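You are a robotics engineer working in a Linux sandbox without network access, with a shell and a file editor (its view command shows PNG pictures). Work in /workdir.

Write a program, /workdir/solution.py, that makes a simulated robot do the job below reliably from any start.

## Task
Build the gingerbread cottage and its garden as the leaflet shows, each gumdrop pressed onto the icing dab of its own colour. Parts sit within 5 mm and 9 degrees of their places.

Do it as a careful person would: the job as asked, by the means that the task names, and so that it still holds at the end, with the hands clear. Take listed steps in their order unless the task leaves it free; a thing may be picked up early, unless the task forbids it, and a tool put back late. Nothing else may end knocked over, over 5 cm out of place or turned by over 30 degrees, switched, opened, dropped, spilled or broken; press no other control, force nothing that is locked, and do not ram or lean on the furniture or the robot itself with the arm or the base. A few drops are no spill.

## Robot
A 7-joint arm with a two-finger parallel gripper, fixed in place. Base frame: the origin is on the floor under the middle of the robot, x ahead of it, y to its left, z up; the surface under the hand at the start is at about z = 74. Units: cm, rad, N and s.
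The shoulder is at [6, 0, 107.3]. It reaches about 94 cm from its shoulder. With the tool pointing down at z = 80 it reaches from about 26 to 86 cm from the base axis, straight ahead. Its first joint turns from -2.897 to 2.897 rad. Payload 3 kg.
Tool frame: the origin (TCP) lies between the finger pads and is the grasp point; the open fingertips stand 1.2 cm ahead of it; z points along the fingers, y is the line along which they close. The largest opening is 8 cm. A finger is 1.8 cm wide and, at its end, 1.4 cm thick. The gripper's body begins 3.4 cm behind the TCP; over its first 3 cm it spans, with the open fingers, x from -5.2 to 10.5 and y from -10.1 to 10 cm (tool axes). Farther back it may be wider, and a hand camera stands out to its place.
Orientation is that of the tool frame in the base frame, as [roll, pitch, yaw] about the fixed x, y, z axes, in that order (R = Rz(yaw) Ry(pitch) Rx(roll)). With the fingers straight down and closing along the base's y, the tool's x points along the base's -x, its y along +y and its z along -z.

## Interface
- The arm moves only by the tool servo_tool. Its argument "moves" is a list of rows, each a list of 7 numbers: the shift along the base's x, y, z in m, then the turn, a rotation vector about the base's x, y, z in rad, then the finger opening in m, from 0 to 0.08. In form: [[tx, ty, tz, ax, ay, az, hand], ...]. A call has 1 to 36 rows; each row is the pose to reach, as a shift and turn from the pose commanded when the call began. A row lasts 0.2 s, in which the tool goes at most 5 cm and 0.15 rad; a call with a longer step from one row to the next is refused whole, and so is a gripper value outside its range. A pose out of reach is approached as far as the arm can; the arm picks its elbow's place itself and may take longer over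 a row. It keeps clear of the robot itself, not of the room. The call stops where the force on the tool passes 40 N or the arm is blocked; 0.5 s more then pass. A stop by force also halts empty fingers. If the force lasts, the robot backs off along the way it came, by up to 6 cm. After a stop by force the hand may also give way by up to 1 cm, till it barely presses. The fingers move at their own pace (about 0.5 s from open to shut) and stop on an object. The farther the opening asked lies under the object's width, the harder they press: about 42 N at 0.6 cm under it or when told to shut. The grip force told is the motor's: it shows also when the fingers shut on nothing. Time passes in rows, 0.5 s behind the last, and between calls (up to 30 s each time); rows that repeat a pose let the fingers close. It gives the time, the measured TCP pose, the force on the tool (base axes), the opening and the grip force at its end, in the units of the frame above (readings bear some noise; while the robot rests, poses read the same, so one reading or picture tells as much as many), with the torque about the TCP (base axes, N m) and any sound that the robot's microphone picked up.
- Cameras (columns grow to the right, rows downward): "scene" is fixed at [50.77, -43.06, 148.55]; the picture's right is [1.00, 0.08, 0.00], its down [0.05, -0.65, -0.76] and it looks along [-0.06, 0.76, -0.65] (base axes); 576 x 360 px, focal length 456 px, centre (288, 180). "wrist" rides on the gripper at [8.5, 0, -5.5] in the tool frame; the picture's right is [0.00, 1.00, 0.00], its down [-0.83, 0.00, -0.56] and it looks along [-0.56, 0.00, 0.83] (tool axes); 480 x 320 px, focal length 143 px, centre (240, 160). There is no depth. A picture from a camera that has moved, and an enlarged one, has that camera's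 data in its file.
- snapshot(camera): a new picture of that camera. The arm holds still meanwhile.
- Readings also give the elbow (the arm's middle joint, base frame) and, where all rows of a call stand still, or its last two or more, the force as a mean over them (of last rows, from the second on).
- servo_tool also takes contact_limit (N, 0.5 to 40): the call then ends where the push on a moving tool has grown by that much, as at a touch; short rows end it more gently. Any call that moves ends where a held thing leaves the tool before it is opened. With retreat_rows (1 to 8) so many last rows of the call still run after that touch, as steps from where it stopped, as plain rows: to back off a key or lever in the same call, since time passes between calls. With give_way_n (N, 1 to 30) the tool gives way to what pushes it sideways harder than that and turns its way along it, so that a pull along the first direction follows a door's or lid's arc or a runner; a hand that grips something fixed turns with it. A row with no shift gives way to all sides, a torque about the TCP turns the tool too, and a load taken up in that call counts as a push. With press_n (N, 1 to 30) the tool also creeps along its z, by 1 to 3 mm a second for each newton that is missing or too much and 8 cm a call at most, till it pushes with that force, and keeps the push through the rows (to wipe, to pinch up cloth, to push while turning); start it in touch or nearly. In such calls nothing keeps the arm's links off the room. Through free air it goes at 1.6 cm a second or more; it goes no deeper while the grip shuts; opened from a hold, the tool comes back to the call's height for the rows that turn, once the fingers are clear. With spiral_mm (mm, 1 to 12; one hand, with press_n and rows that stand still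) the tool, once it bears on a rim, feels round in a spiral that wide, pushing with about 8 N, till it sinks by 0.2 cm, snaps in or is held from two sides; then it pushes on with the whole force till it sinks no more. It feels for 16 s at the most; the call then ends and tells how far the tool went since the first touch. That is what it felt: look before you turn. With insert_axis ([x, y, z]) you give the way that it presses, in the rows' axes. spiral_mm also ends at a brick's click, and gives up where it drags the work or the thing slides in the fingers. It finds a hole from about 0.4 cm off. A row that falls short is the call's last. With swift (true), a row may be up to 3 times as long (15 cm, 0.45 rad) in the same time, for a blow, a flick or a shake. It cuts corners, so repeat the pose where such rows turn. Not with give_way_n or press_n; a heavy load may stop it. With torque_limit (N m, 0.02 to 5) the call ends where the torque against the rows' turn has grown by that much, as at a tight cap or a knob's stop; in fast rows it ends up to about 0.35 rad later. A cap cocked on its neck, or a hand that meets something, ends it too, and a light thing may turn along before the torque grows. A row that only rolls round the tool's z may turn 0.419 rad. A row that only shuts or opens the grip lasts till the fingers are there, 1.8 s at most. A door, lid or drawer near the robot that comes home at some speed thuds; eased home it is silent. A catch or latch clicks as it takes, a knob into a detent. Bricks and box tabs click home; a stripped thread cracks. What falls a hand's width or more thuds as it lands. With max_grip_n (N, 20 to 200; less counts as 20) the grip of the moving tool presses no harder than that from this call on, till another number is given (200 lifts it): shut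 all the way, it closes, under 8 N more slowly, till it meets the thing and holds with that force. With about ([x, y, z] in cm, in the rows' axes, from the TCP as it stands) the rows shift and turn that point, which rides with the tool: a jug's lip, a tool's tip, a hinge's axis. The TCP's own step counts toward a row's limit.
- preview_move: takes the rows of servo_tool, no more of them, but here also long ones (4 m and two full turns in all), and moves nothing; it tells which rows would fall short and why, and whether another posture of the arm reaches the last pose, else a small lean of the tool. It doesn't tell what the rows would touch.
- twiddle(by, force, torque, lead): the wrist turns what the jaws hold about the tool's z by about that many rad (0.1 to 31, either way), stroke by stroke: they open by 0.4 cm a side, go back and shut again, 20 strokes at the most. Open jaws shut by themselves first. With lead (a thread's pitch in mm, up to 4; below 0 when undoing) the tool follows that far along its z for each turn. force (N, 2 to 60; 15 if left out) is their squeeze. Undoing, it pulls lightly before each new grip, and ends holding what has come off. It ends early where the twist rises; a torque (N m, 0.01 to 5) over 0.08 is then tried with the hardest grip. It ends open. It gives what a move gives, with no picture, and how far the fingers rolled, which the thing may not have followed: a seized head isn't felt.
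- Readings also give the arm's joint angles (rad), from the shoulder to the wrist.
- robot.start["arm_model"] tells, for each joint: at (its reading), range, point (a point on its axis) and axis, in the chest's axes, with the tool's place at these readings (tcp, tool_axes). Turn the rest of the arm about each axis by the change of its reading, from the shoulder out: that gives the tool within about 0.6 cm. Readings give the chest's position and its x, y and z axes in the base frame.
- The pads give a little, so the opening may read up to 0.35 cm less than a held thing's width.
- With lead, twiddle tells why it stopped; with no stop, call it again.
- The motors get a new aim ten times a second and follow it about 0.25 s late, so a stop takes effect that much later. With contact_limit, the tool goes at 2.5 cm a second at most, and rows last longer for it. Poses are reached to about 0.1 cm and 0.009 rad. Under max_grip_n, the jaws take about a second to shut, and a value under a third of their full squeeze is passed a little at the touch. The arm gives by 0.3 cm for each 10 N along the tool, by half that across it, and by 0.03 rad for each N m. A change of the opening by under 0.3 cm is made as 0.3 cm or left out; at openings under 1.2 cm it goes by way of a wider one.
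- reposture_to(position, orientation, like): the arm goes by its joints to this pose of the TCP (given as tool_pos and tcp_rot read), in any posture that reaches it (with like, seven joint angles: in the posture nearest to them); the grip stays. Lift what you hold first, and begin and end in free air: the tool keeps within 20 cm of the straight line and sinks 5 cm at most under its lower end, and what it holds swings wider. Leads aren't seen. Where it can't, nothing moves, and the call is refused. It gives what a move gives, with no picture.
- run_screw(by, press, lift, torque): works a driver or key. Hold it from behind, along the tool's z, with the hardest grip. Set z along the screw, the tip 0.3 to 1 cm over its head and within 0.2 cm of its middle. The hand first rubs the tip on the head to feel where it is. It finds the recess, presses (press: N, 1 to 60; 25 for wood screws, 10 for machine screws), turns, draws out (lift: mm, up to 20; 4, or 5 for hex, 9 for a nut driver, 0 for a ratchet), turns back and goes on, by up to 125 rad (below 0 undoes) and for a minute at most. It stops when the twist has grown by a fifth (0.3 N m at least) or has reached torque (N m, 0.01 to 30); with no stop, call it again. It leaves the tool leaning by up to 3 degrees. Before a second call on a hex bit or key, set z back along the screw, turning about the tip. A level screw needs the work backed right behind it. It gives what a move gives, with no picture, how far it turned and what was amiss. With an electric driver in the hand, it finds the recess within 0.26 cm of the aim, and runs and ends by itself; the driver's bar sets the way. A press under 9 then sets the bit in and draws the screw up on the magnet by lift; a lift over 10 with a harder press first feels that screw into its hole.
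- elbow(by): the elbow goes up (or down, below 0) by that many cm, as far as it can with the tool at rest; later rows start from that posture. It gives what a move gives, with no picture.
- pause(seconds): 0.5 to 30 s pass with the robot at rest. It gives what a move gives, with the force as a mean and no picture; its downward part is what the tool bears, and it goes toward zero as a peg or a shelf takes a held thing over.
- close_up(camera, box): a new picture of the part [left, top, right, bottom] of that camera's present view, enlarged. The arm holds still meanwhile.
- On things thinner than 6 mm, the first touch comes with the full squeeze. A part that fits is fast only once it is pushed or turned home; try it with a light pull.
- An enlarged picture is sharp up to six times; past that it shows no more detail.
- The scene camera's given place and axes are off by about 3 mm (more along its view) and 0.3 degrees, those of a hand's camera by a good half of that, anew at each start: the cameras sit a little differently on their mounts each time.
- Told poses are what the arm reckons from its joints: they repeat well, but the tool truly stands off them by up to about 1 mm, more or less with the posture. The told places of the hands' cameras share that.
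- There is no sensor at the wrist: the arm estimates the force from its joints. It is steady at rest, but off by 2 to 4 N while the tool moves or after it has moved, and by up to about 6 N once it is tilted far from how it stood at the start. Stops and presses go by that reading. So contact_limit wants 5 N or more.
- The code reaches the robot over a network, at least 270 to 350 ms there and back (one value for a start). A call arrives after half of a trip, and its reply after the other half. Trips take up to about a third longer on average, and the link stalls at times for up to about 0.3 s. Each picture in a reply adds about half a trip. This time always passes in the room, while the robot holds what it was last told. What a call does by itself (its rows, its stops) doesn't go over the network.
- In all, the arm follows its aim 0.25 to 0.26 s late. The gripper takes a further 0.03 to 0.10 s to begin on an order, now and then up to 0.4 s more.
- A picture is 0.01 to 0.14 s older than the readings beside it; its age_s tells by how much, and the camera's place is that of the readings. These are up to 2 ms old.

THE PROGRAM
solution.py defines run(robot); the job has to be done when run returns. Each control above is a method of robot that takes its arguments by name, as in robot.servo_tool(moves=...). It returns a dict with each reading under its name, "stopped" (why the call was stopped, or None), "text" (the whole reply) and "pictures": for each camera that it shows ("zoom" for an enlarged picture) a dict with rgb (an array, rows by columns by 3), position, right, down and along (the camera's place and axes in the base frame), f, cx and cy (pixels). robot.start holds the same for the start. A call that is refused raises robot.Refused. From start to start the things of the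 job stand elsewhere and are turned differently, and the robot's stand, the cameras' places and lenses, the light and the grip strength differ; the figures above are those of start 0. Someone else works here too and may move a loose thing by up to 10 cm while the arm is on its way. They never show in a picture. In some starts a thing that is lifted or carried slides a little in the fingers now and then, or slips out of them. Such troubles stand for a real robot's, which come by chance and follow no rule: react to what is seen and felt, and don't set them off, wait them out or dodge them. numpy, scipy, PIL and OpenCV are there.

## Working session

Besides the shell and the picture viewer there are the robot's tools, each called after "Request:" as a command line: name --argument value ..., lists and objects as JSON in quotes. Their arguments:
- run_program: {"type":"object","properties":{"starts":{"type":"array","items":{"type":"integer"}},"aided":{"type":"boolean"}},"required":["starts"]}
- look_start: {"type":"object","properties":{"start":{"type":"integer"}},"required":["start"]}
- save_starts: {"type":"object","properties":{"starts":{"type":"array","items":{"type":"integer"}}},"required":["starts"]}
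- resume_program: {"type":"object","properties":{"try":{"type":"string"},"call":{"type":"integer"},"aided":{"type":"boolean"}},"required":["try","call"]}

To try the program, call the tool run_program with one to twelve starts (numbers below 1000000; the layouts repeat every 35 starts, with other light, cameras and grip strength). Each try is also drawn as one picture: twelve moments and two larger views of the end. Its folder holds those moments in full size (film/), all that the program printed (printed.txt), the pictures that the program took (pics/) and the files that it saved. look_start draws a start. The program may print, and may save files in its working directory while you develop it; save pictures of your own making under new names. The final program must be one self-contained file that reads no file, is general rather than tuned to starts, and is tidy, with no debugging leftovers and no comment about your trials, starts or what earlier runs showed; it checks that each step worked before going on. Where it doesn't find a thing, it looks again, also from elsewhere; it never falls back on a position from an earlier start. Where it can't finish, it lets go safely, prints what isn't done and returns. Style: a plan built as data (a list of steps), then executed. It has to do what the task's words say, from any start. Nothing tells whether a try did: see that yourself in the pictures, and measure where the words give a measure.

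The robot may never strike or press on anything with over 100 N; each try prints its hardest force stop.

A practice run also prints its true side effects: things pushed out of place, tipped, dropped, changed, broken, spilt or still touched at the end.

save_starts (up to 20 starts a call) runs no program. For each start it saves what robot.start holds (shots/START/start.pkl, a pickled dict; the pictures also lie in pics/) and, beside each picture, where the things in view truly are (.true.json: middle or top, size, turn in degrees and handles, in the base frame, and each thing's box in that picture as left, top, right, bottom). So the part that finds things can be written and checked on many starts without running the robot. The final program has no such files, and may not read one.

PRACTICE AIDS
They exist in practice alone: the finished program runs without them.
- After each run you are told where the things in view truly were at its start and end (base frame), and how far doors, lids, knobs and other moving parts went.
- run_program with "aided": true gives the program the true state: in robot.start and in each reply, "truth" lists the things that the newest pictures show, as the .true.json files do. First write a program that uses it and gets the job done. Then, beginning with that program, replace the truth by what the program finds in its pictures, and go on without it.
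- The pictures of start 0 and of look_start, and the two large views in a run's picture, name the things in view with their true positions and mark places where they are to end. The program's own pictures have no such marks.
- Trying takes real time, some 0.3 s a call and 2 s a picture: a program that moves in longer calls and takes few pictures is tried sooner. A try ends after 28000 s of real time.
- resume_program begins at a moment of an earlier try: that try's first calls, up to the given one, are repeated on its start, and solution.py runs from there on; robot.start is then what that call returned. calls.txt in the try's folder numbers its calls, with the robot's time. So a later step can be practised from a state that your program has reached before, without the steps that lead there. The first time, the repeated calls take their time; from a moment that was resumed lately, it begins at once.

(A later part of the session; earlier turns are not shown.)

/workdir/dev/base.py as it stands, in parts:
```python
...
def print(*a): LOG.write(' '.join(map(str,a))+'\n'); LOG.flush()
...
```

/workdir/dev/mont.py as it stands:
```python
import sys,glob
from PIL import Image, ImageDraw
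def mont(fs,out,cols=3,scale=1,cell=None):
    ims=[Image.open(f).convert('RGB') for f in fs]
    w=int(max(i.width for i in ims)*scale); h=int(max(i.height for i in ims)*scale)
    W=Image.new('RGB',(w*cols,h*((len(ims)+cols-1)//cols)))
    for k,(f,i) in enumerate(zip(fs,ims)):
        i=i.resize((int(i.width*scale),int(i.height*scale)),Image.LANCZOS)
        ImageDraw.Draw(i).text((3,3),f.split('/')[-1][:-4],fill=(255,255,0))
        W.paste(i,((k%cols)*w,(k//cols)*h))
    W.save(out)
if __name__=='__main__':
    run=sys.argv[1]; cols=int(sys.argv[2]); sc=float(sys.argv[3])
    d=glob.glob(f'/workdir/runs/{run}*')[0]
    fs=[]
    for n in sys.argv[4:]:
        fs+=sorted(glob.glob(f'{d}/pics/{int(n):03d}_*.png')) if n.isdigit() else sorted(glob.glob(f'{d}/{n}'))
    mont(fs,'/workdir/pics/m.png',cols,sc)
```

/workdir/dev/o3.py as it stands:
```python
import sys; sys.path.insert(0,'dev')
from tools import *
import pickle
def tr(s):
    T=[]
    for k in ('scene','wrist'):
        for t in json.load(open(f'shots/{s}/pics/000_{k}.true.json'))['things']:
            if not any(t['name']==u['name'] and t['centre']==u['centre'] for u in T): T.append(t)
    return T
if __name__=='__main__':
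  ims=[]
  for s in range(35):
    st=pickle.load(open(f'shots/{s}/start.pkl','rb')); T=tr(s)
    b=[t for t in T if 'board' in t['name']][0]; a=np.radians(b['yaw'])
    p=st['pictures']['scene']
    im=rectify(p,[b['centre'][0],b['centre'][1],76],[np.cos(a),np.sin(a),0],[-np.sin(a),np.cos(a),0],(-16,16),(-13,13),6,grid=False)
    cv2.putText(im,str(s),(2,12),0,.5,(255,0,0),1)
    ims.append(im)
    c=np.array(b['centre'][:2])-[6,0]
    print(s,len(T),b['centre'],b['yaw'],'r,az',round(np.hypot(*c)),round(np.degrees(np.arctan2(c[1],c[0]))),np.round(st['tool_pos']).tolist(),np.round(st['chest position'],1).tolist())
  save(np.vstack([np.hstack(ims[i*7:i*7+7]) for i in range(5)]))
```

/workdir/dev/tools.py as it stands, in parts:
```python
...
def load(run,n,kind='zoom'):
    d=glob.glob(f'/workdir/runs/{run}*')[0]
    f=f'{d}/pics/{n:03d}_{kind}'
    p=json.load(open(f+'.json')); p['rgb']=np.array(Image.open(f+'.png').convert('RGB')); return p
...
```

View /workdir/pics/m.png

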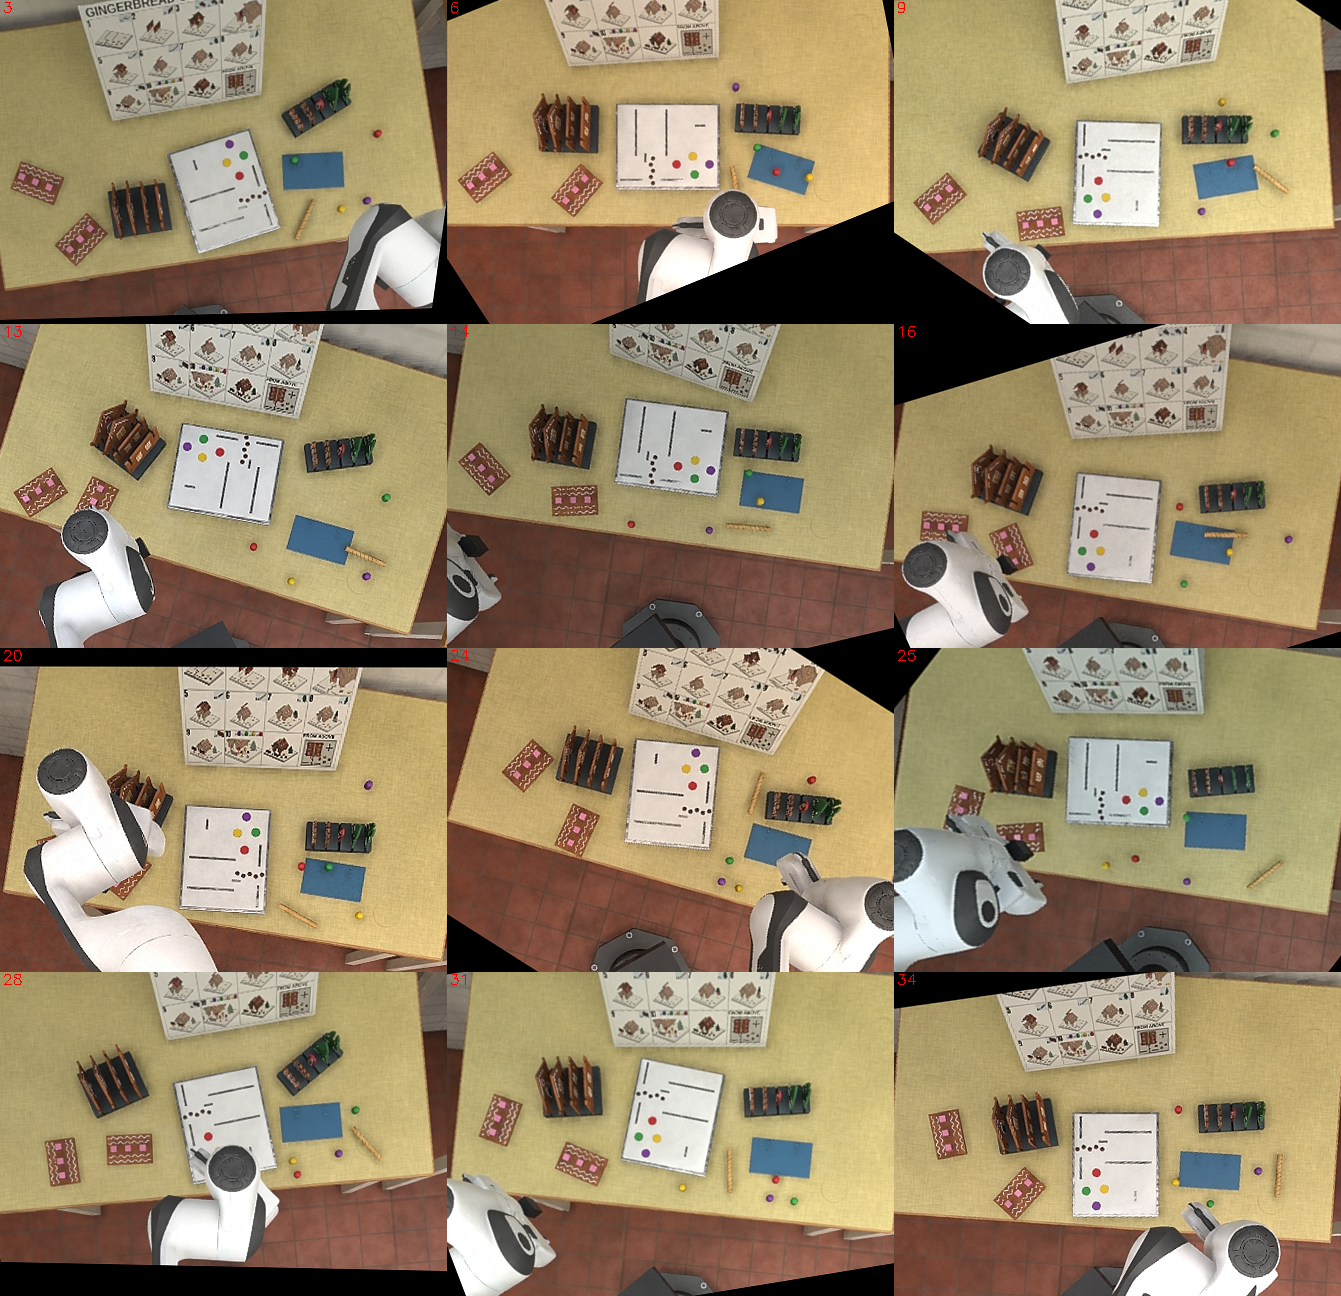

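```bash
cd /workdir; python3 - <<'E'
import pickle
st=pickle.load(open('shots/0/start.pkl','rb'))
print(st.keys()); print(st['arm_model'])
E
grep MICRO runs/022_start20/log.txt | head -24; python3 - <<'E'
import sys; sys.path.insert(0,'/workdir/dev')
from mont import mont
import glob
fs=[glob.glob(f'/workdir/runs/{r}*/pics/{n:03d}_*.png')[0] for r,n in (('011_start20',100),('011_start20',103),('022',12),('022',13),('022',68),('022',69))]
mont(fs,'/workdir/pics/m.png',2,1.2)
E
```

```text
dict_keys(['stopped', 'text', 'clock', 'tool_pos', 'tcp_rot', 'contact_force', 'ft_torque', 'finger_gap', 'finger_force', 'joint angles', 'elbow', 'chest position', 'chest axes', 'pictures', 'arm_model'])
{'at': [1.05592, -0.06545, 0.03159, 2.10522, 0.00227, 1.10218, 1.08682], 'range': [[-2.86234, 2.86234], [-1.72788, 1.72788], [-2.86234, 2.86234], [0.10472, 3.03687], [-2.86234, 2.86234], [-0.57596, 3.12414], [-3.64774, 2.07694]], 'point': [[6.0, 0.0, 0.0], [6.0, 0.0, 0.0], [4.98, -1.8, 31.53], [8.81, 5.49, 32.07], [26.48, 39.11, 22.08], [26.48, 39.11, 22.08], [30.57, 46.9, 11.37]], 'axis': [[0.0, 0.0, 1.0], [-0.8704, 0.4924, 0.0], [-0.0322, -0.057, 0.9979], [-0.8855, 0.4647, -0.0021], [0.4154, 0.7894, -0.4519], [-0.885, 0.4656, 0.0], [-0.0002, -0.0003, -1.0]], 'slides': [False, False, False, False, False, False, False], 'tcp': [30.57, 46.89, 1.37], 'tool_axes': [[-1.0, 0.0004, 0.0002], [0.0004, 1.0, -0.0003], [-0.0002, -0.0003, -1.0]]}
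MICRO 1 [ 0.   -0.    0.01] [-0.04  0.01 -0.01] [0. 0. 0.] 1.1
MICRO 3 [-0.08  0.05  0.2 ] [ 0.   -0.06  0.01] [0. 0. 0.] 1.5
MICRO 1 [-0.11 -0.19 -0.09] [ 0.01  0.07 -0.06] [0. 0. 0.] 1.2
MICRO 1 [-0.35 -0.03 -0.19] [ 0.02 -0.01  0.05] [0. 0. 0.] 1.2
MICRO 1 [-0.03 -0.02  0.02] [-0.03 -0.01 -0.01] [0. 0. 0.] 1.0
MICRO 3 [-0.01  0.07 -0.03] [-0.   -0.07  0.02] [0. 0. 0.] 1.5
MICRO 3 [ 0.14  0.01 -0.11] [0.02 0.12 0.01] [0. 0. 0.] 1.5
MICRO 1 [-0.07  0.03 -0.15] [-0.03 -0.02 -0.04] [0. 0. 0.] 1.1
MICRO 1 [-0.01  0.03  0.01] [ 0.01 -0.03 -0.01] [0. 0. 0.] 1.1
MICRO 1 [-0.03 -0.01  0.04] [ 0.02 -0.02  0.04] [0. 0. 0.] 1.0
MICRO 1 [-0.06  0.08  0.07] [ 0.06  0.02 -0.06] [0. 0. 0.] 1.1
MICRO 3 [ 0.04 -0.05  0.22] [-0.04  0.06 -0.01] [0. 0. 0.] 1.5
MICRO 1 [0.04 0.03 0.01] [-0.04 -0.03 -0.02] [0. 0. 0.] 1.1
MICRO 1 [-0.    0.03 -0.06] [ 0.   -0.03  0.06] [0. 0. 0.] 1.0
MICRO 1 [ 0.06  0.1  -0.18] [-0.   -0.   -0.04] [0. 0. 0.] 1.2
MICRO 3 [-0.02 -0.06  0.09] [0.01 0.06 0.05] [0. 0. 0.] 1.5
MICRO 3 [ 0.05 -0.04  0.24] [-0.01 -0.08 -0.04] [0. 0. 0.] 1.5
MICRO 3 [ 0.1  -0.33  0.01] [ 0.02  0.   -0.01] [0. 0. 0.] 1.4
MICRO 3 [ 0.05 -0.03  0.09] [0.04 0.01 0.02] [0. 0. 0.] 1.6
MICRO 1 [-0.03  0.05  0.  ] [ 0.   -0.06 -0.  ] [0. 0. 0.] 1.0
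MICRO 3 [ 0.   -0.01 -0.01] [-0.    0.01  0.01] [0. 0. 0.] 1.5
MICRO 3 [-0.03  0.01  0.01] [ 0.03 -0.01 -0.01] [0. 0. 0.] 1.7
MICRO 3 [-0.02  0.03 -0.01] [-0.11  0.07  0.02] [0. 0. 0.] 1.5
MICRO 3 [-0.02 -0.04  0.01] [ 0.02  0.04 -0.01] [0. 0. 0.] 1.5
```

View /workdir/pics/m.png

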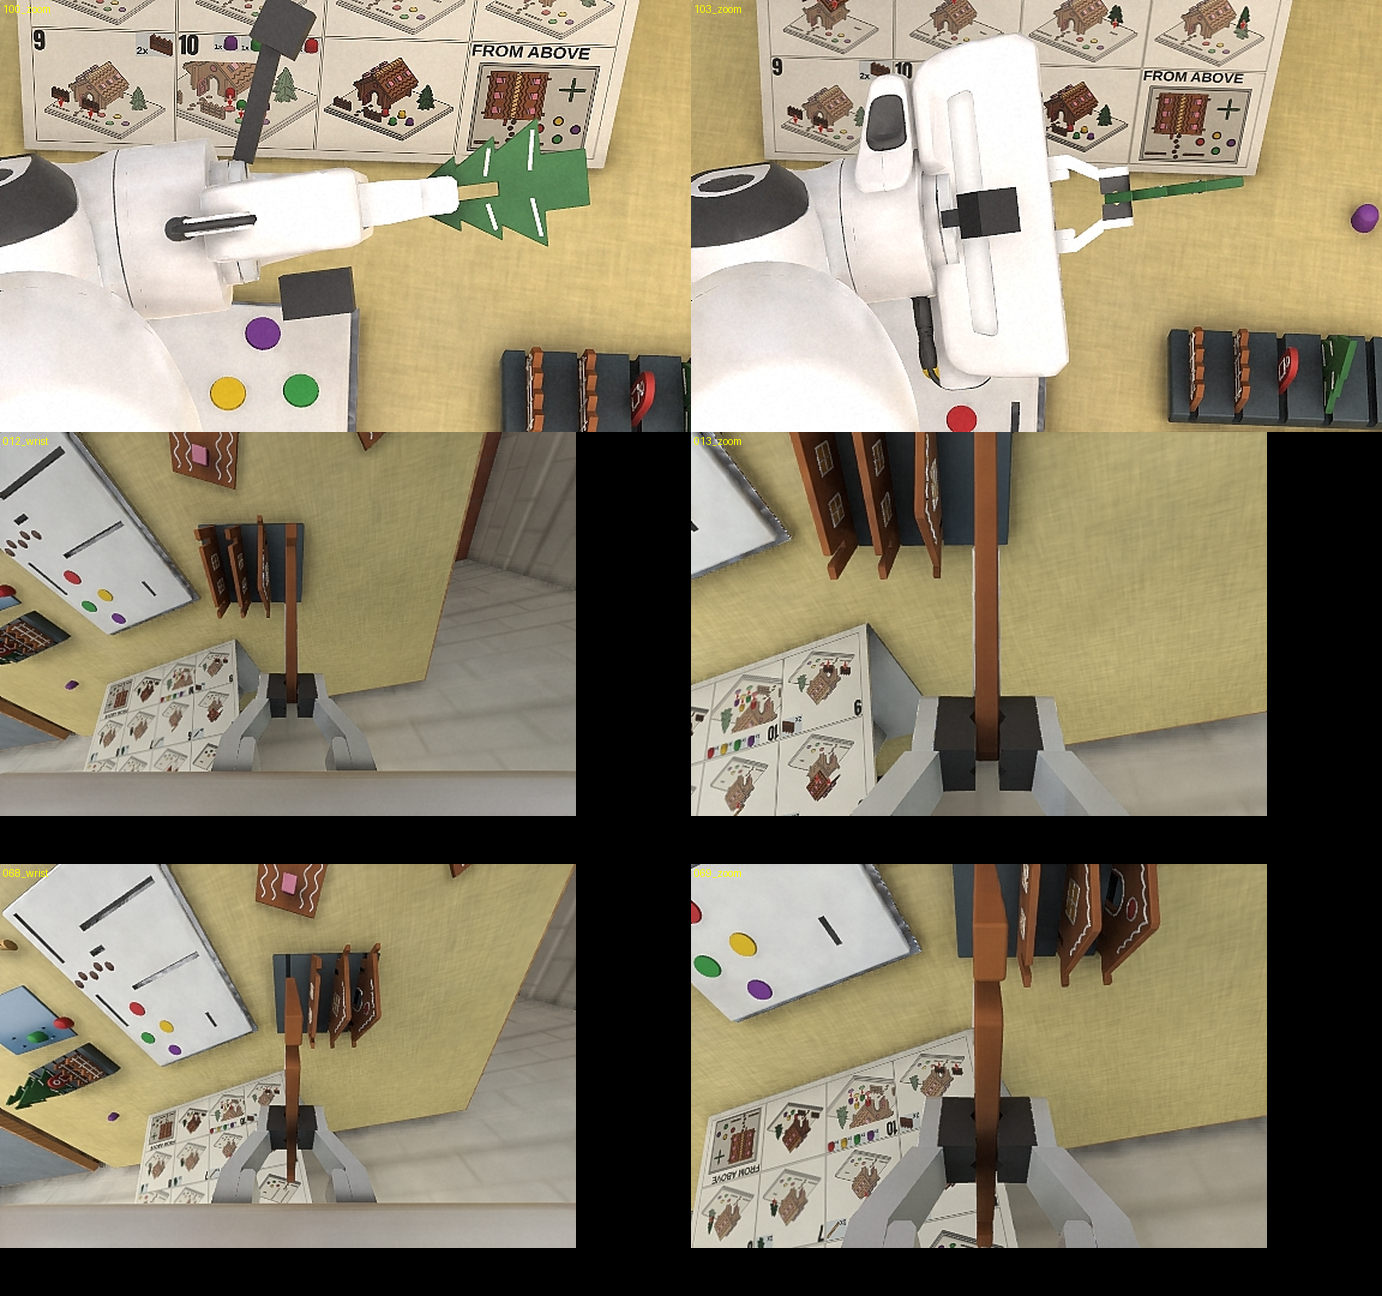

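```bash
cd /workdir; python3 - <<'E'
import pickle,numpy as np,sys
sys.path.insert(0,'dev')
from o3 import tr
from scipy.spatial.transform import Rotation as Rot
for s in range(0,35,4):
    st=pickle.load(open(f'shots/{s}/start.pkl','rb')); w=st['pictures']['wrist']
    R=Rot.from_euler('xyz',st['tcp_rot']).as_matrix()
    print(s,np.round(R.T@(np.array(w['position'])-st['tool_pos']),2),np.round(R.T@w['along'],4),np.round(R.T@w['right'],4),w['f'],w['cx'],w['cy'],w['rgb'].shape,w['position'],w['along'])
# rack order
for s in range(35):
    T=tr(s); o=''
    for grp in (('side wall','gable'),('fence','red ginger','tree')):
        L=[t for t in T if any(g in t['name'] for g in grp)]
        a=np.radians(L[0]['yaw']); n=np.array([-np.sin(a),np.cos(a)]); e=np.array([np.cos(a),np.sin(a)])
        L.sort(key=lambda t:n@t['centre'][:2])
        o+=' '+''.join({'gingerbread side wall':'w','window gable':'W','doorway gable':'D','gingerbread fence':'f','red gingerbread door':'d','pointed tree half':'P','forked tree half':'F'}[t['name']] for t in L)+str(np.round(np.ptp([e@t['centre'][:2] for t in L]),1))
    print(s,o,end=' |')
E
```

```text
0 [ 8.59  0.09 -5.55] [-0.5622 -0.0009  0.827 ] [-1.9e-03  1.0e+00 -2.0e-04] 143.4 240.0 160.0 (320, 480, 3) [ 22.    46.99 114.22] [ 0.5622 -0.0012 -0.827 ]
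4 [ 8.62 -0.05 -5.58] [-5.618e-01  3.000e-04  8.273e-01] [1.e-03 1.e+00 3.e-04] 143.4 240.0 160.0 (320, 480, 3) [ 37.77  12.04 106.3 ] [ 5.618e-01 -4.000e-04 -8.273e-01]
8 [ 8.4  -0.1  -5.59] [-0.5641  0.0013  0.8257] [ 4.0e-04  1.0e+00 -1.3e-03] 143.4 240.0 160.0 (320, 480, 3) [ 28.52  38.63 113.68] [ 5.641e-01  6.000e-04 -8.257e-01]
12 [ 8.63  0.03 -5.56] [-0.5619 -0.0012  0.8273] [-3.0e-04  1.0e+00  1.2e-03] 143.4 240.0 160.0 (320, 480, 3) [ 36.23   3.4  112.37] [ 5.619e-01 -5.000e-04 -8.273e-01]
16 [ 8.44 -0.13 -5.61] [-0.5623  0.001   0.8269] [ 1.e-03  1.e+00 -4.e-04] 143.4 240.0 160.0 (320, 480, 3) [ -0.29  37.93 106.27] [ 0.5623  0.0032 -0.8269]
20 [ 8.53  0.15 -5.58] [-0.5601 -0.0013  0.8285] [-1.8e-03  1.0e+00  3.0e-04] 143.4 240.0 160.0 (320, 480, 3) [ 31.79  27.15 110.88] [ 0.5601  0.0012 -0.8285]
24 [ 8.37 -0.04 -5.58] [-5.605e-01 -4.000e-04  8.281e-01] [-2.e-04  1.e+00  4.e-04] 143.4 240.0 160.0 (320, 480, 3) [ 35.44  20.89 107.47] [ 5.622e-01  8.000e-04 -8.270e-01]
28 [ 8.53  0.12 -5.56] [-5.623e-01  1.000e-04  8.270e-01] [-0.  1.  0.] 143.4 240.0 160.0 (320, 480, 3) [ 30.69  24.58 107.28] [ 0.5606 -0.0013 -0.8281]
32 [ 8.6   0.07 -5.6 ] [-0.5628 -0.0014  0.8266] [-9.0e-04  1.0e+00  1.2e-03] 143.4 240.0 160.0 (320, 480, 3) [ 25.54  41.29 111.35] [ 0.5611 -0.0036 -0.8277]
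0  wwWD0.1 FPdff0.1 |1  wwWD0.1 FPdff0.1 |2  wwWD0.0 FPdff0.1 |3  wwWD0.1 FPdff0.1 |4  wwWD0.1 FPdff0.1 |5  wwWD0.1 FPdff0.1 |6  wwWD0.1 FPdff0.1 |7  wwWD0.1 FPdff0.1 |8  wwWD0.1 FPdff0.1 |9  wwWD0.0 FPdff0.1 |10  wwWD0.1 FPdff0.2 |11  wwWD0.1 FPdff0.1 |12  wwWD0.1 FPdff0.0 |13  wwWD0.1 FPdff0.2 |14  wwWD0.0 FPdff0.1 |15  wwWD0.1 FPdff0.1 |16  wwWD0.1 FPdff0.1 |17  wwWD0.1 FPdff0.1 |18  wwWD0.1 FPdff0.1 |19  wwWD0.1 FPdff0.1 |20  wwWD0.1 FPdff0.2 |21  wwWD0.1 FPdff0.1 |22  wwWD0.0 FPdff0.1 |23  wwWD0.1 FPdff0.1 |24  wwWD0.1 FPdff0.1 |25  wwWD0.1 FPdff0.1 |26  wwWD0.1 FPdff0.0 |27  wwWD0.1 FPdff0.1 |28  wwWD0.1 FPdff0.1 |29  wwWD0.0 FPdff0.2 |30  wwWD0.1 FPdff0.1 |31  wwWD0.1 FPdff0.1 |32  wwWD0.1 FPdff0.1 |33  wwWD0.1 FPdff0.2 |34  wwWD0.1 FPdff0.1 |
```

```bash
mkdir -p /workdir/src; cd /workdir; cat > src/a_core.py <<'E'
import itertools

import cv2
import numpy as np
from scipy import ndimage
from scipy.spatial.transform import Rotation

TABLE = 74.0
UP = np.array([0.0, 0.0, 1.0])


class Trouble(Exception):
    """A step could not be done."""


# ------------------------------------------------------------------ poses (4 x 4, cm)

def pose(at=(0, 0, 0), turn=(0, 0, 0)):
    T = np.eye(4)
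    T[:3, :3] = cv2.Rodrigues(np.array(turn, float))[0]
    T[:3, 3] = at
    return T


def shift(x=0.0, y=0.0, z=0.0):
    return pose((x, y, z))


def rot(x=0.0, y=0.0, z=0.0):
    return pose(turn=(x, y, z))


def inv(T):
    U = np.eye(4)
    U[:3, :3] = T[:3, :3].T
    U[:3, 3] = -T[:3, :3].T @ T[:3, 3]
    return U


def apply(T, points):
    return np.asarray(points, float) @ T[:3, :3].T + T[:3, 3]


def rotvec(T):
    return Rotation.from_matrix(T[:3, :3]).as_rotvec()


def yaw_of(T):
    return np.arctan2(T[1, 0], T[0, 0])


def wrap(angle):
    return (angle + np.pi) % (2 * np.pi) - np.pi


def unit(v):
    return v / np.maximum(np.linalg.norm(v, axis=-1, keepdims=True), 1e-9)


def hand_down(heading, tilt=0.0):
    """Fingers down, the camera looking along heading; tilt swings the fingers that way."""
    return rot(z=heading) @ rot(y=np.pi - tilt)


# ------------------------------------------------------------------ the arm

class Arm:
    """Kinematics and motion. Keeps the commanded pose, from which the rows count."""

    def __init__(self, robot):
        self.robot = robot
        start, model = robot.start, robot.start["arm_model"]
        chest = shift(*start["chest position"])
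        chest[:3, :3] = np.array(start["chest axes"]).T
        self.points = apply(chest, model["point"])
        self.axes = unit(np.array(model["axis"]) @ chest[:3, :3].T)
        self.zero = np.array(model["at"])
        self.limits = np.array(model["range"])
        self.shoulder = self.points[0]
        self.read(start)
        self.home = self.tool.copy()
        self.aim = self.tool.copy()
        self.opening = 8.0
        self.crashes = 0

    def read(self, reply):
        self.reply = reply
        self.tool = shift(*reply["tool_pos"])
        self.tool[:3, :3] = Rotation.from_euler("xyz", reply["tcp_rot"]).as_matrix()
        self.joints = np.array(reply["joint angles"])
        self.force = np.array(reply["contact_force"])
        self.gap = reply["finger_gap"]

    def azimuth(self, point):
        return np.arctan2(point[1] - self.shoulder[1], point[0] - self.shoulder[0])

    def radius(self, point):
        return np.hypot(*(point[:2] - self.shoulder[:2]))

    def polar(self, azimuth, radius, z):
        return np.array([*(self.shoulder[:2] + radius * np.array([np.cos(azimuth), np.sin(azimuth)])), z])

    def forward(self, q):
        """The tool's pose, the joints' points and their axes at the angles q."""
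        T, points, axes = np.eye(4), [], []
        for point, axis, angle in zip(self.points, self.axes, q - self.zero):
            points.append(apply(T, point))
            axes.append(T[:3, :3] @ axis)
            step = pose(turn=axis * angle)
            step[:3, 3] = point - step[:3, :3] @ point
            T = T @ step
        return T @ self.home, np.array(points), np.array(axes)

    def solve(self, T):
        """Elbow-up joint angles for the pose T, or None if it isn't within easy reach."""
        azimuth = self.azimuth(T[:3, 3])
        middle = self.limits[6].mean()
        roll = middle + wrap(azimuth - np.arctan2(-T[0, 1], T[1, 1]) - middle)
        q = np.array([azimuth, 0.5, 0.0, 1.6, 0.0, 1.0, roll])
        free = [0, 1, 3, 4, 5, 6]
        for _ in range(25):
            now, points, axes = self.forward(q)
            error = np.r_[T[:3, 3] - now[:3, 3], 30 * rotvec(T @ inv(now))]
            if np.abs(error).max() < 0.05:
                q[6] = middle + wrap(q[6] - middle)
                inside = (q > self.limits[:, 0] + 0.15) & (q < self.limits[:, 1] - 0.15)
                return q if inside.all() and q[3] > 0.72 and q[5] > 0.2 else None
            J = np.c_[np.cross(axes, now[:3, 3] - points), 30 * axes][free].T
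            step = np.linalg.solve(J.T @ J + 2 * np.eye(6), J.T @ error)
            q[free] += step * min(1, 0.5 / np.abs(step).max())
            q[3] = max(q[3], 0.6)
        return None

    def line(self, start, end, step=4.0, swing=0.13):
        """Poses along the straight way from start to end."""
        way, turn = end[:3, 3] - start[:3, 3], rotvec(end @ inv(start))
        count = int(max(1, np.ceil(np.linalg.norm(way) / step), np.ceil(np.linalg.norm(turn) / swing)))
        poses = []
        for share in np.arange(1, count + 1) / count:
            T = pose(turn=turn * share) @ start
            T[:3, 3] = start[:3, 3] + way * share
            poses.append(T)
        return poses

    def arc(self, start, end):
        """Poses round the shoulder from start to end, rolling the way that the last joint allows."""
        a, b = start[:3, 3], end[:3, 3]
        sweep = wrap(self.azimuth(b) - self.azimuth(a))
        headings = [np.arctan2(-T[0, 1], T[1, 1]) for T in (start, end)]
        goal = self.solve(end)
        likely = sweep if goal is None else goal[0] - self.joints[0] - goal[6] + self.joints[6]
        spin = likely + wrap(headings[1] - headings[0] - likely)
        rest = rotvec(rot(z=-spin) @ end @ inv(start))
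        length = np.linalg.norm(b - a) + 0.1 * abs(sweep) * self.radius(b)
        count = int(np.ceil(max(length / 3.4, (abs(spin) + np.linalg.norm(rest)) / 0.115))) + 1
        shares = np.interp(np.arange(1, count + 1), [0, 1, count - 1, count], [0, 0.5, count - 1.5, count - 1]) \
            / (count - 1) if count > 2 else np.arange(1, count + 1) / count
        poses = []
        for share in shares:
            T = rot(z=spin * share) @ pose(turn=rest * share) @ start
            T[:3, 3] = self.polar(self.azimuth(a) + sweep * share,
                                  self.radius(a) + (self.radius(b) - self.radius(a)) * share,
                                  a[2] + (b[2] - a[2]) * share)
            poses.append(T)
        return poses

    def follow(self, poses, **options):
        """Sends the poses as rows. Returns why the arm stopped, or None."""
        poses = list(poses)
        while poses:
            rows = []
            while poses and len(rows) < 36:
                turn = rotvec(poses[0] @ inv(self.aim))
                if rows and np.linalg.norm(turn) > 2.9:
                    break
                last = poses.pop(0)
                rows.append([*(last[:3, 3] - self.aim[:3, 3]) / 100, *turn, self.opening / 100])
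            self.read(self.robot.servo_tool(moves=[[float(v) for v in row] for row in rows], **options))
            self.crashes += "crash" in self.reply["text"]
            astray = np.linalg.norm(self.tool[:3, 3] - last[:3, 3]) > 1.0
            if self.reply["stopped"] or astray:
                self.aim = self.tool.copy()
                return self.reply["stopped"] or "fell short"
            self.aim = last
        return None

    def move(self, *ends, step=4.0, **options):
        poses = [self.aim]
        for end in ends:
            poses += self.line(poses[-1], end, step)
        return self.follow(poses[1:], **options)

    def jaws(self, opening):
        self.opening = opening
        self.follow([self.aim])
        return self.gap
E
cat > dev/hook.py <<'E'

# ---- dev hook
import pickle, builtins, time as _time
_LOG=open('log.txt','w')
def log(*a): _LOG.write(' '.join(str(np.round(x,3).tolist()) if isinstance(x,(np.ndarray,np.floating,float)) else str(x) for x in a)+'\n'); _LOG.flush()
class Spy:
    def __init__(s,r): s._r=r; s.start=r.start; s.Refused=r.Refused; s.n=0; s.truth={}; s.note(r.start)
    def note(s,rep):
        s.last=rep
        if 'truth' in rep: s.now=rep['truth']
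    def __getattr__(s,k):
        f=getattr(s._r,k)
        def g(**kw):
            rep=f(**kw); s.n+=1; s.note(rep); return rep
        return g
E
cat > dev/d1.py <<'E'
MOUNT=np.eye(4); MOUNT[:3,:3]=np.array([[0,1,0],[-.827,0,-.5622],[-.5622,0,.827]]).T; MOUNT[:3,3]=[8.5,0,-5.5]
def run(robot):
    robot=Spy(robot); arm=Arm(robot); D=[]
    T={}
    def upd(rep):
        for t in rep.get('truth',[]):
            k=(t['name'],)
            for kk in T:
                if kk[0]==t['name'] and (t['name'].split()[-1] not in ('wall','panel','fence') or np.hypot(*(np.array(T[kk]['centre'])-t['centre'])[:2])<1.5): k=kk; break
            else: k=(t['name'],len(T))
            T[k]=t
    upd(robot.start)
    def get(n): return [t for t in T.values() if n in t['name']]
    def go(E):
        st=arm.follow(arm.arc(arm.aim,E)); log('go',st,arm.tool[:3,3]-E[:3,3],rotvec(arm.tool@inv(E)),arm.joints,arm.solve(E))
    def shot(tag,P=None,rad=None):
        if P is None: r=robot.snapshot(camera='wrist'); p=r['pictures']['wrist']
        else:
            q=apply(inv(arm.tool@MOUNT),P); u=240+143.4*q[0]/q[2]; v=160+143.4*q[1]/q[2]; h=min(160,143.4*rad/q[2])
            u=np.clip(u,1.5*h,480-1.5*h); v=np.clip(v,h,320-h)
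            r=robot.close_up(camera='wrist',box=[u-1.5*h,v-h,u+1.5*h,v+h]); p=r['pictures']['zoom']
        upd(r); D.append(dict(tag=tag,pic=p,tool=arm.tool.copy(),gap=arm.gap,truth=r.get('truth'),n=robot.n))
    def look(P,h,heading=None,back=.3,off=0.):
        P=np.array(P,float); az=arm.azimuth(P)
        for hd,bk,of in ([(heading,back,off)] if heading is not None else [(az,back,off),(az,0,off),(az+np.pi,back,off),(az+np.pi,.5,off+.3),(az,0,.4)]):
            R=hand_down(hd,-bk); C=P+h*np.array([-np.tan(of)*np.cos(hd),-np.tan(of)*np.sin(hd),1])
            E=shift(*(C-R[:3,:3]@MOUNT[:3,3]))@R
            if arm.solve(E) is not None: go(E); return True
        log('no look',P); return False
    b=get('board')[0]; B=np.array(b['centre']); az=arm.azimuth(B); rb=arm.radius(B)
    arm.move(shift(z=max(0,104-arm.aim[2,3]))@arm.aim)
    for da in (-32,0,32):
        P=arm.polar(az+da/rb,rb-2,74); look(P,40,off=.12); shot('wide'); shot('survey',P,30)
    for k,(dh,h,bk,of) in enumerate(((0,24,.3,0),(1.6,26,0,.35),(3.1,22,.3,0),(-1.5,26,0,.35))):
        if look([B[0],B[1],76],h,az+dh,bk,of): shot('calib',B,15)
    for nm,h in (('gable',26),('red ginger',22)):
        L=get(nm); t=L[0]; 
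        c=np.mean([t['centre'] for t in (get('gable')+get('wall') if nm=='gable' else L)],0); c[2]=76
        look(c,h+4); shot('rack '+nm,c,18)
        for t in (get('wall')+get('gable') if nm=='gable' else get('tree')+get('red ginger')):
            top=np.array([*t['centre'][:2],max(t['foot_top_z'][1]+3,87.)])
            for hd,tl in itertools.product((0,np.pi),(0,.3,-.3)):
                E=shift(*top)@hand_down(np.radians(t['yaw'])+hd,tl)
                if arm.solve(E) is not None and (np.cos(np.radians(t['yaw'])+hd-az)>0 or True):
                    arm.opening=2.0
                    if np.linalg.norm(rotvec(E@inv(arm.aim)))>.2: go(shift(z=6)@E)
                    go(E); shot('hover '+t['name'],t['centre'],7); break
        arm.opening=8; arm.move(shift(z=8)@arm.aim)
    for t in get('roof')+get('wafer')+get('gumdrop'):
        look(t['centre'],22); shot('over '+t['name'],t['centre'],13)
    pickle.dump((D,list(T.values())),open('data.pkl','wb'))
E
cat src/a_core.py dev/hook.py dev/d1.py > solution.py; python3 - <<'E'
import sys,pickle,time; sys.path.insert(0,'/workdir/src')
from a_core import *
class R: start=pickle.load(open('/workdir/shots/0/start.pkl','rb'))
a=Arm(R)
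t=time.time()
for r in (30,50,70,76,78,80,82):
    for tl in (0,.35):
        q=a.solve(shift(6+r,0,80)@hand_down(0,tl)); print(r,tl,None if q is None else np.round(q,2))
print(time.time()-t)
print(np.round(a.solve(a.tool),3),a.joints)
E
```

```text
30 0 None
30 0.35 None
50 0 [-0.    0.39  0.    2.38  0.    0.37  0.  ]
50 0.35 None
70 0 [-0.    0.82  0.    1.56  0.    0.76  0.  ]
70 0.35 None
76 0 [-0.    1.02  0.    1.18  0.    0.94  0.  ]
76 0.35 [-0.    0.89  0.    1.56  0.    0.34  0.  ]
78 0 [-0.    1.12  0.    1.    0.    1.02  0.  ]
78 0.35 [-0.    0.95  0.    1.45  0.    0.4   0.  ]
80 0 None
80 0.35 [-0.    1.01  0.    1.32  0.    0.46  0.  ]
82 0 None
82 0.35 [-0.    1.09  0.    1.18  0.    0.53  0.  ]
0.01869344711303711
[ 1.088 -0.066  0.     2.105 -0.     1.102  1.089] [ 1.056e+00 -6.600e-02  3.100e-02  2.105e+00  2.000e-03  1.103e+00
  1.087e+00]
```

```bash
cd /workdir; python3 - <<'E'
s=open('src/a_core.py').read()
a=s.index("        free = [0, 1, 3, 4, 5, 6]"); b=s.index("    def line(")
s=s[:a]+'''        low, high = self.limits[:, 0] + 0.12, self.limits[:, 1] - 0.12
        low[3] = 0.8
        for _ in range(25):
            now, points, axes = self.forward(q)
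            error = np.r_[T[:3, 3] - now[:3, 3], 30 * rotvec(T @ inv(now))]
            if np.abs(error).max() < 0.05:
                q[6] = middle + wrap(q[6] - middle)
                return q if low[6] < q[6] < high[6] else None
            J = np.c_[np.cross(axes, now[:3, 3] - points), 30 * axes].T
            step = J.T @ np.linalg.solve(J @ J.T + 2 * np.eye(6), error)
            q += step * min(1, 0.5 / np.abs(step).max())
            q[:6] = np.clip(q[:6], low[:6], high[:6])
        return None

'''+s[b:]
open('src/a_core.py','w').write(s)
import sys,pickle,time; sys.path.insert(0,'/workdir/src')
from a_core import *
class R: start=pickle.load(open('/workdir/shots/0/start.pkl','rb'))
a=Arm(R)
t=time.time()
for r in (30,40,50,70,78,80,84):
    for hd,tl in ((0,0),(0,.5),(1.57,.5),(1.57,-.5)):
        q=a.solve(shift(6+r,0,80)@hand_down(hd,tl)); print(r,hd,tl,None if q is None else np.round(q,2))
print(time.time()-t)
E
cat src/a_core.py dev/hook.py dev/d1.py > solution.py
```

```text
30 0 0 None
30 0 0.5 None
30 1.57 0.5 [-0.22  0.09  0.12  2.85  1.12  0.55 -2.75]
30 1.57 -0.5 [ 0.22  0.09 -0.12  2.85 -1.12  0.55 -0.39]
40 0 0 [-0.    0.22  0.    2.71  0.    0.22 -0.  ]
40 0 0.5 None
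40 1.57 0.5 [-0.34  0.26  0.24  2.59  0.92  0.56 -2.53]
40 1.57 -0.5 [ 0.34  0.26 -0.24  2.59 -0.92  0.56 -0.61]
50 0 0 [-0.    0.39  0.    2.38  0.    0.37  0.  ]
50 0 0.5 [-0.    0.47  0.    2.61  0.   -0.44 -0.  ]
50 1.57 0.5 [-0.37  0.44  0.27  2.29  0.71  0.61 -2.32]
50 1.57 -0.5 [ 0.37  0.44 -0.27  2.29 -0.71  0.61 -0.82]
70 0 0 [-0.    0.82 -0.    1.56  0.    0.76  0.  ]
70 0 0.5 [-0.    0.76  0.    1.92  0.   -0.03 -0.  ]
70 1.57 0.5 [-0.26  0.88  0.21  1.49  0.44  0.89 -1.99]
70 1.57 -0.5 [ 0.26  0.88 -0.21  1.49 -0.44  0.89 -1.15]
78 0 0 [-0.    1.12 -0.    1.    0.    1.02  0.  ]
78 0 0.5 [-0.    0.94  0.    1.55  0.    0.16  0.  ]
78 1.57 0.5 [-0.19  1.21  0.16  0.88  0.38  1.15 -1.86]
78 1.57 -0.5 [ 0.19  1.21 -0.16  0.87 -0.38  1.15 -1.28]
80 0 0 None
80 0 0.5 [-0.    0.99  0.    1.43  0.    0.21  0.  ]
80 1.57 0.5 None
80 1.57 -0.5 None
84 0 0 None
84 0 0.5 [-0.    1.13  0.    1.16  0.    0.35  0.  ]
84 1.57 0.5 None
84 1.57 -0.5 None
0.06883835792541504
```

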